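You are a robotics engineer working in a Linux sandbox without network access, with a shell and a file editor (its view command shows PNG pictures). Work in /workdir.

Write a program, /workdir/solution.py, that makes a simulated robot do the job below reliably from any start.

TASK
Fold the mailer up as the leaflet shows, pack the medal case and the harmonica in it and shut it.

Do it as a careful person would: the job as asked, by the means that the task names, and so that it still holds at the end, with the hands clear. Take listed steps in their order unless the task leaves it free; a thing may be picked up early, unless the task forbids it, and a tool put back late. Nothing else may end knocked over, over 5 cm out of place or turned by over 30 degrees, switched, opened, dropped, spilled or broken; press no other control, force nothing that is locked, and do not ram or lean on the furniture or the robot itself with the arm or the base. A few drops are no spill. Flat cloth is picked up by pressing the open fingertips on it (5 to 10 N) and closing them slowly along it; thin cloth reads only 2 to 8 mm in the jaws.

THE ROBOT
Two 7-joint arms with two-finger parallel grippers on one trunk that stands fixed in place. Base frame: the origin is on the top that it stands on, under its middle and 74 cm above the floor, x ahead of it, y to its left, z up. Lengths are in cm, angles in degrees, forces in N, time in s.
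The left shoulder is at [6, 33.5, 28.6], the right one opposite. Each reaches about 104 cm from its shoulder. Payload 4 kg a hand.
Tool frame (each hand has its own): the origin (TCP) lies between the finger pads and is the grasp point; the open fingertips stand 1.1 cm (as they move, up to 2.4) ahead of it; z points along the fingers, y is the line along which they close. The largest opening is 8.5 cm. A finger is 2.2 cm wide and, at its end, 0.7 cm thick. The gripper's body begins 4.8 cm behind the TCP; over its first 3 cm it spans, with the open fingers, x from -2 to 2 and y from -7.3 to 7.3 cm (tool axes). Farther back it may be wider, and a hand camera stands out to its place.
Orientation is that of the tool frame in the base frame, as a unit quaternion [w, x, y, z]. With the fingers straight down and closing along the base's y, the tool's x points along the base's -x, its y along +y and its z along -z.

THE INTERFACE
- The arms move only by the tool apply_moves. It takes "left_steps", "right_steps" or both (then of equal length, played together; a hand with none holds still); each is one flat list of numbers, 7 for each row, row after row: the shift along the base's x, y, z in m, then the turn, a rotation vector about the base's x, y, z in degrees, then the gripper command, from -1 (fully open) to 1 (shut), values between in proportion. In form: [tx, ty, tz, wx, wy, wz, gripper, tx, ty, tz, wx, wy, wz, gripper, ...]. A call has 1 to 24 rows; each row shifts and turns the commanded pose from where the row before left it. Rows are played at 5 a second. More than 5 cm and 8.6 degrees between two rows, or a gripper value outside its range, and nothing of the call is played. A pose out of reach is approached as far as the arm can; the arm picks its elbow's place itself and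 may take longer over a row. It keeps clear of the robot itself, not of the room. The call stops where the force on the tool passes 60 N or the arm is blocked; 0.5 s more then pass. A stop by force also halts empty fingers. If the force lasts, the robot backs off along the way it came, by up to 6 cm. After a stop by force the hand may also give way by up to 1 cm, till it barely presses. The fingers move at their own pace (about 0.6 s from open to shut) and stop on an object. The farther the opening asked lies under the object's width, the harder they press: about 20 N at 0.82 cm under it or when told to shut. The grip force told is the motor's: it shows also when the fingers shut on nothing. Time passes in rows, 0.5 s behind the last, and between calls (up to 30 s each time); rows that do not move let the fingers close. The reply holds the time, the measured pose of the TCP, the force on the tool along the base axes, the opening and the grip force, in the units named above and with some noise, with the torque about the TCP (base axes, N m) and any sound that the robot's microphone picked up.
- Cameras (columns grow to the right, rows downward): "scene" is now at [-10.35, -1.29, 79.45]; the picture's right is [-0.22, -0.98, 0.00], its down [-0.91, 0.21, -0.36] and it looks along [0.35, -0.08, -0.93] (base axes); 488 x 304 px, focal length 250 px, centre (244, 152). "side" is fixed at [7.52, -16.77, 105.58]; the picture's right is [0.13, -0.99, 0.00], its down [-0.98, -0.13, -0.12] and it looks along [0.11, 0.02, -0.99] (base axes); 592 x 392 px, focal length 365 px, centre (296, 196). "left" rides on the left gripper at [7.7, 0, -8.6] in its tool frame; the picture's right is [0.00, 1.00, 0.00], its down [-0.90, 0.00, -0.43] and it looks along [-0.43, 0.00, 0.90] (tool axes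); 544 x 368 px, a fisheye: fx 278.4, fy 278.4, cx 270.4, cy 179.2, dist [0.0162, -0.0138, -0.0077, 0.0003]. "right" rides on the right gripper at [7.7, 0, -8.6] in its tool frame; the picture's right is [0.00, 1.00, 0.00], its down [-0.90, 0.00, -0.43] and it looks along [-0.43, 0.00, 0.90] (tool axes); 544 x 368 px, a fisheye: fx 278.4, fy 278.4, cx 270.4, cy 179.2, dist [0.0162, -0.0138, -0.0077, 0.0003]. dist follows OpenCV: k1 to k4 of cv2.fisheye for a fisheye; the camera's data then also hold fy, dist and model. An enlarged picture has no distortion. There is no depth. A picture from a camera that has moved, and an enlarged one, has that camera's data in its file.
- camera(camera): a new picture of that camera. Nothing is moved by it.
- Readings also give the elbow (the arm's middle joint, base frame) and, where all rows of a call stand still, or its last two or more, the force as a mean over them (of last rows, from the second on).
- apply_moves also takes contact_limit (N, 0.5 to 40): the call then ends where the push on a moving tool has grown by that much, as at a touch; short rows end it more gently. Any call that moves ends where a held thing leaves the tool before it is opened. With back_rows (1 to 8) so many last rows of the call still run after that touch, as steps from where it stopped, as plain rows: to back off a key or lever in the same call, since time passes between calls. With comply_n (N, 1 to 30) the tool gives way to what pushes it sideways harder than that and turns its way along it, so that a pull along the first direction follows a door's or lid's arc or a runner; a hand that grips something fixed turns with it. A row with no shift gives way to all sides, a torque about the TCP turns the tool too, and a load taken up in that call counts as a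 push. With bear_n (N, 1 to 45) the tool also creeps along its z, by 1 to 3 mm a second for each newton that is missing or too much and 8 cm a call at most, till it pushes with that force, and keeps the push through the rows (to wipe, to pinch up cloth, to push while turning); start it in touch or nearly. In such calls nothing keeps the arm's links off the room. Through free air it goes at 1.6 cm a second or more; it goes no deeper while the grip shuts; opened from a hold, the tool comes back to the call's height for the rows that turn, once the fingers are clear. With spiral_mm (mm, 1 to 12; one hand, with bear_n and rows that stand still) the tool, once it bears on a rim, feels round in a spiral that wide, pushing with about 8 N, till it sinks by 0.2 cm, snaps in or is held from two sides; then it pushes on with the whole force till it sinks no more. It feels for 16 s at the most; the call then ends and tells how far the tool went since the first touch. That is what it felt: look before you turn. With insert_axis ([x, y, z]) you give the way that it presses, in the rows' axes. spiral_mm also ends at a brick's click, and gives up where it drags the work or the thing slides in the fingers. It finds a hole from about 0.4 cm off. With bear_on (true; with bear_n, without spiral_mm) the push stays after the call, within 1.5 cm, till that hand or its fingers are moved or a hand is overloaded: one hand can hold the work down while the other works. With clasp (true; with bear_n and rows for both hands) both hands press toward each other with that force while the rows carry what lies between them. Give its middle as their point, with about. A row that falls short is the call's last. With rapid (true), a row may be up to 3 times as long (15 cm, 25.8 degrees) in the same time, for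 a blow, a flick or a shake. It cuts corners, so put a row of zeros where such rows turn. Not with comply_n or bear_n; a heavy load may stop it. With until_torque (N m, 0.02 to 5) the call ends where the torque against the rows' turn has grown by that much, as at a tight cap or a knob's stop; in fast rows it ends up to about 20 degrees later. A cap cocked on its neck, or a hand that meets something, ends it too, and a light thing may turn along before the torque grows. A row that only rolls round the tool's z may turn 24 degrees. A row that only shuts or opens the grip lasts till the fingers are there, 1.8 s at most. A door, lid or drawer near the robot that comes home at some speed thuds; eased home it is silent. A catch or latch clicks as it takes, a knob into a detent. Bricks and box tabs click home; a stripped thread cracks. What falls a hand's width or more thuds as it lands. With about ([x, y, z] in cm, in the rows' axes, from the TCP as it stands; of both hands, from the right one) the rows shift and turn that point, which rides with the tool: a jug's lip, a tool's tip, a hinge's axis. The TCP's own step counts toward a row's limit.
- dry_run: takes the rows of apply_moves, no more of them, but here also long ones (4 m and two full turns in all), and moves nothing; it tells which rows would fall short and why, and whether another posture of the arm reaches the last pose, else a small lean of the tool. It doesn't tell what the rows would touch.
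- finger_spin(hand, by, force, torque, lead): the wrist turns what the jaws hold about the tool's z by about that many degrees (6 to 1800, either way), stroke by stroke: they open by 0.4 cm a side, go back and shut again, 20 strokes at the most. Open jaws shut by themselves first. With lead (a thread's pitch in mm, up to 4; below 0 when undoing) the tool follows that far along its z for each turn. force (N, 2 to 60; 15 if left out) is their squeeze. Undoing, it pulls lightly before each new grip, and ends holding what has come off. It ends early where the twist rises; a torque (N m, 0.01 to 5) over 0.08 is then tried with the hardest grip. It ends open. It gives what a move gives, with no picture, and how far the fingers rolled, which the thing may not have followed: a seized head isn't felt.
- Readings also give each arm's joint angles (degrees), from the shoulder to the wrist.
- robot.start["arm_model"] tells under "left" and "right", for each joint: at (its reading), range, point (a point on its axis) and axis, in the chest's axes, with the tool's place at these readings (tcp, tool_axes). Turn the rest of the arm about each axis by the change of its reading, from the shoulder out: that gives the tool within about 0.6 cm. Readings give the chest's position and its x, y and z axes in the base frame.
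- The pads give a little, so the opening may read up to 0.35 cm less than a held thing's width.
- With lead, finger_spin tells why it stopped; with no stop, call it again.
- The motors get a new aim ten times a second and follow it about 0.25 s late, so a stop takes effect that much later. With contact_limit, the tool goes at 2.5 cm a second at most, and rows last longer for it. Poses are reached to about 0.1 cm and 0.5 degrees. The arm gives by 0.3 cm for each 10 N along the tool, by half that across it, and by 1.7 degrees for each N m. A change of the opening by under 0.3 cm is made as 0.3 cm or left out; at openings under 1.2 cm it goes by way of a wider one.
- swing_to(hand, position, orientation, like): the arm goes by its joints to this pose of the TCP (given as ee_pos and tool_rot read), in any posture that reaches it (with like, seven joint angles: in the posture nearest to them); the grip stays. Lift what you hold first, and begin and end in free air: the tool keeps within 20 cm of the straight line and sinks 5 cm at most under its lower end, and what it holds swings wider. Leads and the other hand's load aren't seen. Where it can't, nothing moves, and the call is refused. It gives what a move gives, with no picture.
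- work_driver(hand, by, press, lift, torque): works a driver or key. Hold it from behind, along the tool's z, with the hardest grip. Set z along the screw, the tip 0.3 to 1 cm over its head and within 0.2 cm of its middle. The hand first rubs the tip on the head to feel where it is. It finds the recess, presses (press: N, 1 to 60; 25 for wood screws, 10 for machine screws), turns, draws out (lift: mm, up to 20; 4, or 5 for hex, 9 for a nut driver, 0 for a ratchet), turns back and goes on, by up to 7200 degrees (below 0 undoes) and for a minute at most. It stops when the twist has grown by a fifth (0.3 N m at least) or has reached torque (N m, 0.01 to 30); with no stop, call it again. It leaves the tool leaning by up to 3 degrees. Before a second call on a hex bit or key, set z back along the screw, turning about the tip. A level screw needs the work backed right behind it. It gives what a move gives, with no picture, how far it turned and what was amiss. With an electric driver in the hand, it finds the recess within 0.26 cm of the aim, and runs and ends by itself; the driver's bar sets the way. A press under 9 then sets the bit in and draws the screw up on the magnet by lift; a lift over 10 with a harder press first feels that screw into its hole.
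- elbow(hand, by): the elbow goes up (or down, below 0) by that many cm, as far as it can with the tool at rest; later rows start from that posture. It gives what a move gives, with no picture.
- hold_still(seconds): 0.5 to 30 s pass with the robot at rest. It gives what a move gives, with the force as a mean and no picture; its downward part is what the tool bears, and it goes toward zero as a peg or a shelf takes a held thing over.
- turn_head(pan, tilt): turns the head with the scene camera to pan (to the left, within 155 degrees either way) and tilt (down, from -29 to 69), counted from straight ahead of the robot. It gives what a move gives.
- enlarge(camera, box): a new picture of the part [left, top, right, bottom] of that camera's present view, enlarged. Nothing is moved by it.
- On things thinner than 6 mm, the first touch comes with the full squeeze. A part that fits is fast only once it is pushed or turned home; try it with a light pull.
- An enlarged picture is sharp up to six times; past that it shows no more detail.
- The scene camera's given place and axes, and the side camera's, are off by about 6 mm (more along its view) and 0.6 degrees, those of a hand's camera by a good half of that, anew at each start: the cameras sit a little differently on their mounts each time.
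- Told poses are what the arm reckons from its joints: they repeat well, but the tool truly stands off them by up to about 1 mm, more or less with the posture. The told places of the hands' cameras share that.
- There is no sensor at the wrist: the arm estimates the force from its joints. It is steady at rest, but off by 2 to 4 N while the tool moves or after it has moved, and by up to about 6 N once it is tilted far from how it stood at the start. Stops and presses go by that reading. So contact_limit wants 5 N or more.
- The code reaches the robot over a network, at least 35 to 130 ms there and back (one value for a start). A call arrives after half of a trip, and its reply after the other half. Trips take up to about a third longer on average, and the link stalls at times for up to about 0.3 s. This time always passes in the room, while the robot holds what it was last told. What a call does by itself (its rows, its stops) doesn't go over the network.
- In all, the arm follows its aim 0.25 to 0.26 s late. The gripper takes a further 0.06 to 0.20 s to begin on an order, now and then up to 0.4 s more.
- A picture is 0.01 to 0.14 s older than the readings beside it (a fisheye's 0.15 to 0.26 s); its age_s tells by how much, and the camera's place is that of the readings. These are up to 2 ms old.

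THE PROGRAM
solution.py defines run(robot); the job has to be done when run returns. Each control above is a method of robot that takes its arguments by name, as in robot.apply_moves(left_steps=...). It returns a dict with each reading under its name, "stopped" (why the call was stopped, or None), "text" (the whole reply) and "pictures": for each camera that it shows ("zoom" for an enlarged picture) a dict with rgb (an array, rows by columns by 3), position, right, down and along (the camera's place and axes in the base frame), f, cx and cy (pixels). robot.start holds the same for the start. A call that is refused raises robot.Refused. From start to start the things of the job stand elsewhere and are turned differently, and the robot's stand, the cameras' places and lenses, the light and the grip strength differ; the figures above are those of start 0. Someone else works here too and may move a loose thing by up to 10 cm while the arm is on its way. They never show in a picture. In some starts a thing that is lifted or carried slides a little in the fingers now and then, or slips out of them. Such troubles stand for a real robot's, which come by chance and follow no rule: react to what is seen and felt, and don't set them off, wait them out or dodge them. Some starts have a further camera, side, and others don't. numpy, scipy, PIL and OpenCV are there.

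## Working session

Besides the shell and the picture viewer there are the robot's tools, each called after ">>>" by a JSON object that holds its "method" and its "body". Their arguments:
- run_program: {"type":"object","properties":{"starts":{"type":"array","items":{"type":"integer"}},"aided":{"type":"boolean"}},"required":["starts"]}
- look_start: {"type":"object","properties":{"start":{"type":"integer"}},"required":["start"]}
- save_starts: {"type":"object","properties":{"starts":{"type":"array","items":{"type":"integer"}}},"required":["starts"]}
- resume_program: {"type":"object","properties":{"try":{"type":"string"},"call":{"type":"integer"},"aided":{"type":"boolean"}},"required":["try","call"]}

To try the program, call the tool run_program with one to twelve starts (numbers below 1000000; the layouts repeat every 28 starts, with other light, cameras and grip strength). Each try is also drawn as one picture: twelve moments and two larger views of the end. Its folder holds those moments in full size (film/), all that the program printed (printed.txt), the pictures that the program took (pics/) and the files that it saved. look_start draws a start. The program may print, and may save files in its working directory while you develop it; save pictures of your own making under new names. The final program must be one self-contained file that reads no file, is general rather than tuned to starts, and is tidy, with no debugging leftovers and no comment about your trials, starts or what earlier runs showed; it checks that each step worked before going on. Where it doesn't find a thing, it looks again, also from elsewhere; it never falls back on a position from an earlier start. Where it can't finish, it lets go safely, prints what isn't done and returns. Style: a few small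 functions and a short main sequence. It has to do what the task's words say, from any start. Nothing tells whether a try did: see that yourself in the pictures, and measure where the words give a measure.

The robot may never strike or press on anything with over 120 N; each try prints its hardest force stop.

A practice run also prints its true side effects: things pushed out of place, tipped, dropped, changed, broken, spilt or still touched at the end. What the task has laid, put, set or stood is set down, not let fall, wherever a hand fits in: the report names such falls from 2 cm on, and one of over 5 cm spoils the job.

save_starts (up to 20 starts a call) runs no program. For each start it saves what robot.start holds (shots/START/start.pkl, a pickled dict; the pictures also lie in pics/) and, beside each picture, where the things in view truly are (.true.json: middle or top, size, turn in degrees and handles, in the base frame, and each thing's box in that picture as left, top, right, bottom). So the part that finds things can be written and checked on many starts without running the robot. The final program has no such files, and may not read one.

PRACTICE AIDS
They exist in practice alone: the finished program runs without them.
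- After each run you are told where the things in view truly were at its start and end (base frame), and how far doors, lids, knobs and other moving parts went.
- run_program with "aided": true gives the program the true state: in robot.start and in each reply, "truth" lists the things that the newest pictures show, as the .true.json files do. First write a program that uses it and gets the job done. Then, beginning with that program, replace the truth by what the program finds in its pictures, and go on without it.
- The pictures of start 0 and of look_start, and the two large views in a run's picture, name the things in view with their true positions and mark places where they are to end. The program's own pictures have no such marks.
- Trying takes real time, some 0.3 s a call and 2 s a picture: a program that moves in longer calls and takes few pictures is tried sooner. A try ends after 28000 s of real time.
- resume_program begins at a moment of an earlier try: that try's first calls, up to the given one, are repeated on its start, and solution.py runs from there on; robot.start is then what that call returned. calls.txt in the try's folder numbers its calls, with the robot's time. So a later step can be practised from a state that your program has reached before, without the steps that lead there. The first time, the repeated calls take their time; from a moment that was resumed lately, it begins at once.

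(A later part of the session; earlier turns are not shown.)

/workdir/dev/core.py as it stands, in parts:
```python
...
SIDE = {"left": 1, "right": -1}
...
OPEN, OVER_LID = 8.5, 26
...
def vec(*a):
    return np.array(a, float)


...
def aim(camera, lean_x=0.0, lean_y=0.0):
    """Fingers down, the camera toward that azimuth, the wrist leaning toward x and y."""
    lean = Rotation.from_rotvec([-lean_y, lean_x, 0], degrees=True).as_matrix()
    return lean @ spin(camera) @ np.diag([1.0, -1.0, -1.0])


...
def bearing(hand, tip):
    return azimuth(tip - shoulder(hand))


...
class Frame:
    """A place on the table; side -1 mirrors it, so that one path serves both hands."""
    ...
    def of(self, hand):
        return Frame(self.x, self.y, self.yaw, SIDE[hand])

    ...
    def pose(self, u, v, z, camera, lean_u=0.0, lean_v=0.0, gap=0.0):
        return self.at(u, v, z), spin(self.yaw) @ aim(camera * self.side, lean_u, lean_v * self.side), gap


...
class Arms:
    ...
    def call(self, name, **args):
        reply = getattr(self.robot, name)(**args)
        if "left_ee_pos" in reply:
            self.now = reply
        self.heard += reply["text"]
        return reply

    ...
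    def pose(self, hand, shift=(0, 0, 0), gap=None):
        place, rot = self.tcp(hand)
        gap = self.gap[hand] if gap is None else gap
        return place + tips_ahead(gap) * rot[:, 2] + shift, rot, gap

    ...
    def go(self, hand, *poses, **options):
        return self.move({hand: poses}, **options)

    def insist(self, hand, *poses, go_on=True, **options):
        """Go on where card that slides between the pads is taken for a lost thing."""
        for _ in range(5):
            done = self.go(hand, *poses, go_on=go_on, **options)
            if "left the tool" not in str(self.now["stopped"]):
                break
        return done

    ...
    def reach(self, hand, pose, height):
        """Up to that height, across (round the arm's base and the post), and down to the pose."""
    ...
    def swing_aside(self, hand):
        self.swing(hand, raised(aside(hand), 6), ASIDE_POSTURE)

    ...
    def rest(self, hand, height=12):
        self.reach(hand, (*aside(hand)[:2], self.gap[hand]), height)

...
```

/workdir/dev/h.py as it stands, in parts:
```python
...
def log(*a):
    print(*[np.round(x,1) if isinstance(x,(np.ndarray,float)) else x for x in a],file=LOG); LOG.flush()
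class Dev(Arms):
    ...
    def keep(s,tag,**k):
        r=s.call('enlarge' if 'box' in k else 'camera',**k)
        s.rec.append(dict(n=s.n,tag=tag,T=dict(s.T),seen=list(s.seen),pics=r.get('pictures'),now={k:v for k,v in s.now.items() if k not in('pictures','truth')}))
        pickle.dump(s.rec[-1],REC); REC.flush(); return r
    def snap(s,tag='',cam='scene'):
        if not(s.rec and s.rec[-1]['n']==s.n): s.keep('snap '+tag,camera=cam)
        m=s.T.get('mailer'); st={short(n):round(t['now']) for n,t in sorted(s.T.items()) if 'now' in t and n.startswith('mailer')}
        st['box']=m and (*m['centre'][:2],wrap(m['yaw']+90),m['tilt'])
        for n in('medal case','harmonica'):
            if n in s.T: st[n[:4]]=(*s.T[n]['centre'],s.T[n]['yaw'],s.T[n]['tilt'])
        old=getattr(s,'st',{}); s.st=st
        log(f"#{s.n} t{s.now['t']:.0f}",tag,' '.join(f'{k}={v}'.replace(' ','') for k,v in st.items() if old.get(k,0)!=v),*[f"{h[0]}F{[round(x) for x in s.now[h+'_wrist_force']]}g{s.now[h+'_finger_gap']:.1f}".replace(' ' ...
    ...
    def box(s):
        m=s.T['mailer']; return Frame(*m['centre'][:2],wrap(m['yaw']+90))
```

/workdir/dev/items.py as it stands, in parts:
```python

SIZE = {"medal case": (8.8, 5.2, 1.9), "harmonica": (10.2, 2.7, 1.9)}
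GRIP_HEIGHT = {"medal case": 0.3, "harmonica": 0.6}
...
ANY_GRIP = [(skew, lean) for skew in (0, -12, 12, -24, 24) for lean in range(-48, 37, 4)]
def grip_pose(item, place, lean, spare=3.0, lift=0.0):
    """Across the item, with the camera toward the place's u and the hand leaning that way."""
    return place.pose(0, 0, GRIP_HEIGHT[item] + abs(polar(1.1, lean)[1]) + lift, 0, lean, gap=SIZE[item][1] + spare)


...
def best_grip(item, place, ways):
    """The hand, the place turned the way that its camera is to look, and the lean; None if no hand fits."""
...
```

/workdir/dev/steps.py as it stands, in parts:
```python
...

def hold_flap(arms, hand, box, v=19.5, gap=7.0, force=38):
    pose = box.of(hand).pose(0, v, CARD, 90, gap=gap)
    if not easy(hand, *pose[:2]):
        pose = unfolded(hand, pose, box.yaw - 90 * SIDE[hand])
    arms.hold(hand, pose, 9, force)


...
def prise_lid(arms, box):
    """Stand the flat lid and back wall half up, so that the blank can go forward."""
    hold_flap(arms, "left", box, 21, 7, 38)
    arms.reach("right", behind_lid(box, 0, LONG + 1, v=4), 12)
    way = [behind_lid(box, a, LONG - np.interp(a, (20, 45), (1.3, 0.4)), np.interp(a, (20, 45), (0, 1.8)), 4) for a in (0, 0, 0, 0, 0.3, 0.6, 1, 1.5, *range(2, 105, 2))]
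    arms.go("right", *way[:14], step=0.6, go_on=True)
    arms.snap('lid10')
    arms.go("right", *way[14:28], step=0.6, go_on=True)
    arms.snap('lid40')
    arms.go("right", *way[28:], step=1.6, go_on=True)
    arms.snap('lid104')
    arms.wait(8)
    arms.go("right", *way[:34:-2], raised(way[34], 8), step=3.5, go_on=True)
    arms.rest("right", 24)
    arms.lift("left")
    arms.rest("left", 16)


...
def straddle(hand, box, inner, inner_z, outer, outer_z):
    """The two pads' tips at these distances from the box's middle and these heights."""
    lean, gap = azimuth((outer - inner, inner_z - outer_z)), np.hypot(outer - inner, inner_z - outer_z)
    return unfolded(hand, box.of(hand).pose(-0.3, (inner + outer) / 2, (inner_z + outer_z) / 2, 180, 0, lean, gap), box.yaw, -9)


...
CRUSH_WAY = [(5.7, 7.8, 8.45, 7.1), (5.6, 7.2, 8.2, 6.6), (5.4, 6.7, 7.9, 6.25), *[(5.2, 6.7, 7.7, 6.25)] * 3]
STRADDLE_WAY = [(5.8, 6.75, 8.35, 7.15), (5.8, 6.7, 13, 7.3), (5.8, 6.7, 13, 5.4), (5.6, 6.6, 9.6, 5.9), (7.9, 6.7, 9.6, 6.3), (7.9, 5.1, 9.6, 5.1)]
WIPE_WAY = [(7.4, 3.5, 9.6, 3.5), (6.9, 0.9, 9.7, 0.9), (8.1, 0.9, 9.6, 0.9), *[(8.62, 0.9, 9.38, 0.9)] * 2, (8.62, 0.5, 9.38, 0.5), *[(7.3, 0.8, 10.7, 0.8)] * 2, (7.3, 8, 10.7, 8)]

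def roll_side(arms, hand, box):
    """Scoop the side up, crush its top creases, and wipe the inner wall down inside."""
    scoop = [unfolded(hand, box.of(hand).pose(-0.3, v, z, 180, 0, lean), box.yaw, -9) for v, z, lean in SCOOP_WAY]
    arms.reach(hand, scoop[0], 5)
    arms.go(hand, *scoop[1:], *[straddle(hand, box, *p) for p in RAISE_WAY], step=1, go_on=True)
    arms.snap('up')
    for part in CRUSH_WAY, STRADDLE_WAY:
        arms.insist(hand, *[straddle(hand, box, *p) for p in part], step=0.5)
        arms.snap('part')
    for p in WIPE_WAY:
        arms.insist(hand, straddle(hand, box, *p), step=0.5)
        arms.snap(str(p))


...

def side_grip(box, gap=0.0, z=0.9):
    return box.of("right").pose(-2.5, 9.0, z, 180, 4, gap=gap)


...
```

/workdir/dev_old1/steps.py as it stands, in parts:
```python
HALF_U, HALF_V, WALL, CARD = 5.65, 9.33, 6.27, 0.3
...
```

```bash
cd /workdir && python - <<'E'
s=open('dev/steps.py').read()
a=s.index("WIPE_WAY = "); b=s.index("\n",a)
s=s[:a]+"WIPE_WAY = [(7.4, 3.5, 9.6, 3.5), (6.9, 0.9, 9.7, 0.9), (8.1, 0.9, 9.6, 0.9)]\nPINCH_WAY = [(8.62, 0.9, 9.38, 0.9), *[(9, 0.9, 9, 0.9)] * 4, (9, 0.5, 9, 0.5), *[(7.3, 0.8, 10.7, 0.8)] * 3, (7.3, 8, 10.7, 8)]"+s[b:]
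a=s.index("    for part in CRUSH_WAY"); b=s.index("def side_grip")
s=s[:a]+'''    for part in CRUSH_WAY, STRADDLE_WAY, WIPE_WAY:
        for p in part:
            arms.insist(hand, straddle(hand, box, *p), step=0.5)
        arms.snap('part')


def seat_tabs(arms, hand, box):
    """Pinch the double wall, which brings its tabs over their slots, and press on its top."""
    for p in PINCH_WAY:
        arms.insist(hand, straddle(hand, box, *p), step=0.5 if p[1] < 8 else 1.5)
    arms.snap('pinched')
    arms.go(hand, *[straddle(hand, box, 8.9, z, 8.9, z) for z in (8, 8, 8, 8, 6.9, 6.1, 6.1, 6.1, 8.5)], step=0.4, go_on=True)
    arms.snap('seated')


'''+s[b:]
s=s.replace("def hold_flap(arms, hand, box, v=19.5, gap=7.0, force=38):\n    pose = box.of(hand).pose(0, v, CARD, 90, gap=gap)","def hold_flap(arms, hand, box, v=19, force=38):\n    pose = box.of(hand).pose(0, v, CARD, 90, gap=OPEN)")
s=s.replace('hold_flap(arms, "left", box, 21, 7, 38)','hold_flap(arms, "left", box, 21)')
open('dev/steps.py','w').write(s)
import json,glob
for n in range(28):
    T={}
    for f in glob.glob(f'shots/{n}/pics/*.true.json'):
        for t in json.load(open(f))['things']:
            if not t['name'].startswith('mailer ') or 'leaflet' in t['name']: T.setdefault(t['name'],set()).add((*(t.get('centre') or t.get('top'))[:2],t.get('yaw')))
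    g=lambda k:sorted(T.get(k,[]))
    print(n,g('mailer')[0],'case',g('medal case'),'harm',g('harmonica'),'leaf',g('mailer leaflet'),'hold',g('vane holder'))
E
```

```text
0 (17.3, 1.6, 104.0) case [(20.3, -32.7, -5.0)] harm [(0.8, 17.5, 19.0)] leaf [] hold []
1 (19.0, 13.7, 81.0) case [(16.7, -23.8, 47.0)] harm [(21.8, 47.4, 9.0)] leaf [] hold []
2 (10.0, -15.2, -81.0) case [(23.0, 13.0, 61.0)] harm [(20.6, -46.7, -51.0)] leaf [(47.4, 19.2, -94.0)] hold []
3 (11.8, -15.7, -87.0) case [(18.3, 22.0, 78.0)] harm [(25.2, -42.7, -44.0)] leaf [(46.0, 18.8, -94.0)] hold []
4 (20.7, 21.8, 75.0) case [(20.5, -15.5, 160.0)] harm [(25.4, 52.5, -23.0)] leaf [] hold []
5 (20.1, 17.4, 117.0) case [(21.8, -9.5, 7.0)] harm [(20.6, 52.8, -167.0)] leaf [] hold []
6 (22.7, 19.9, 55.0) case [(7.3, -11.1, -136.0)] harm [(1.6, 55.7, -98.0)] leaf [] hold []
7 (16.1, 9.1, 120.0) case [(15.1, -19.7, -43.0)] harm [(23.0, 50.6, -155.0)] leaf [] hold []
8 (15.8, -5.2, 56.0) case [(24.4, -39.1, -22.0)] harm [(20.5, 23.6, 38.0)] leaf [] hold []
9 (13.6, -1.1, -99.0) case [(18.5, 29.3, 4.0)] harm [(16.6, -34.7, -72.0)] leaf [(44.5, 22.6, -70.0)] hold []
10 (16.3, 2.0, 103.0) case [(19.6, -37.5, -43.0)] harm [(1.7, 24.1, 167.0)] leaf [] hold []
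11 (13.1, -11.4, -83.0) case [(10.9, 16.7, -35.0)] harm [(4.9, -48.4, 44.0)] leaf [(47.2, 14.8, -75.0)] hold []
12 (18.6, -1.0, 65.0) case [(23.7, -39.5, -126.0)] harm [(8.6, 21.0, 173.0)] leaf [] hold []
13 (3.0, -16.8, -81.0) case [(16.2, 8.4, 24.0)] harm [(17.9, -37.8, -71.0)] leaf [(41.8, 13.1, -96.0)] hold []
14 (2.1, -15.8, -85.0) case [(16.5, 14.1, -167.0)] harm [(19.5, -53.4, 141.0)] leaf [(44.0, 6.0, -82.0)] hold []
15 (15.7, -3.5, 103.0) case [(23.2, -35.7, -132.0)] harm [(17.1, 21.4, 11.0)] leaf [] hold []
16 (21.9, 20.8, 65.0) case [(10.3, -7.2, 75.0)] harm [(18.3, 50.1, -7.0)] leaf [] hold []
17 (22.7, 4.8, 115.0) case [(7.6, -23.4, 16.0)] harm [(24.6, 41.1, -83.0)] leaf [] hold []
18 (22.6, 25.7, 109.0) case [(16.4, -7.2, 168.0)] harm [(15.7, 59.1, 148.0)] leaf [] hold []
19 (20.2, -0.4, 63.0) case [(16.4, -39.7, -122.0)] harm [(28.0, 41.8, 156.0)] leaf [] hold []
20 (20.8, 5.3, 119.0) case [(5.0, -18.7, -76.0)] harm [(19.0, 31.7, 33.0)] leaf [] hold []
21 (18.4, 16.4, 114.0) case [(10.8, -14.5, 7.0)] harm [(18.1, 51.4, -85.0)] leaf [] hold []
22 (6.1, 17.5, 92.0) case [(13.5, -17.8, -157.0)] harm [(-0.3, 53.5, -5.0)] leaf [] hold []
23 (17.3, 16.9, 68.0) case [(25.4, -13.8, -23.0)] harm [(16.0, 61.2, 127.0)] leaf [] hold []
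24 (20.0, 18.9, 67.0) case [(28.9, -12.0, -60.0)] harm [(15.6, 59.2, -40.0)] leaf [] hold []
25 (15.8, 3.4, 110.0) case [(23.8, -27.5, -83.0)] harm [(14.6, 33.5, -76.0)] leaf [] hold []
26 (16.8, -6.1, 63.0) case [(19.4, -50.4, 2.0)] harm [(16.5, 26.9, 38.0)] leaf [] hold [(-8.5, -82.5, 90.0)]
27 (20.1, 16.1, 103.0) case [(4.1, -17.8, 107.0)] harm [(28.9, 53.2, 93.0)] leaf [] hold []
```

```bash
cd /workdir
cat > dev/sv.py <<'E'

def run(robot):
    arms=Dev(robot); arms.quiet=True; arms.strict=False
    try:
        for h in SIDE: arms.swing_aside(h)
        arms.call('turn_head',pan=0,tilt=69)
        for c in ('scene','left','right'): arms.keep('survey',camera=c)
        arms.keep('zoom',camera='scene',box=[124,50,364,230])
        box=arms.box(); tip=vec(max(box.x,20),box.y,22); h='right' if box.y>-5 else 'left'
        for r in (-90,90):
            arms.reach(h,(tip,aim(bearing(h,tip)+r),0),22); arms.keep('calib',camera=h)
        arms.rest(h,22)
        for n in SIZE:
            t=arms.T.get(n)
            if not t: log('unseen',n); continue
            g=best_grip(n,Frame(*t['centre'][:2],t['yaw']),ANY_GRIP)
            if not g: log('no grip',n); continue
            arms.reach(g[0],grip_pose(n,g[1],g[2],lift=4),14); arms.keep('hover '+n,camera=g[0]); arms.rest(g[0],14)
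    except Exception as e: log('!',repr(e))
E
dev/mk items sv
```

```text
(no output)
```

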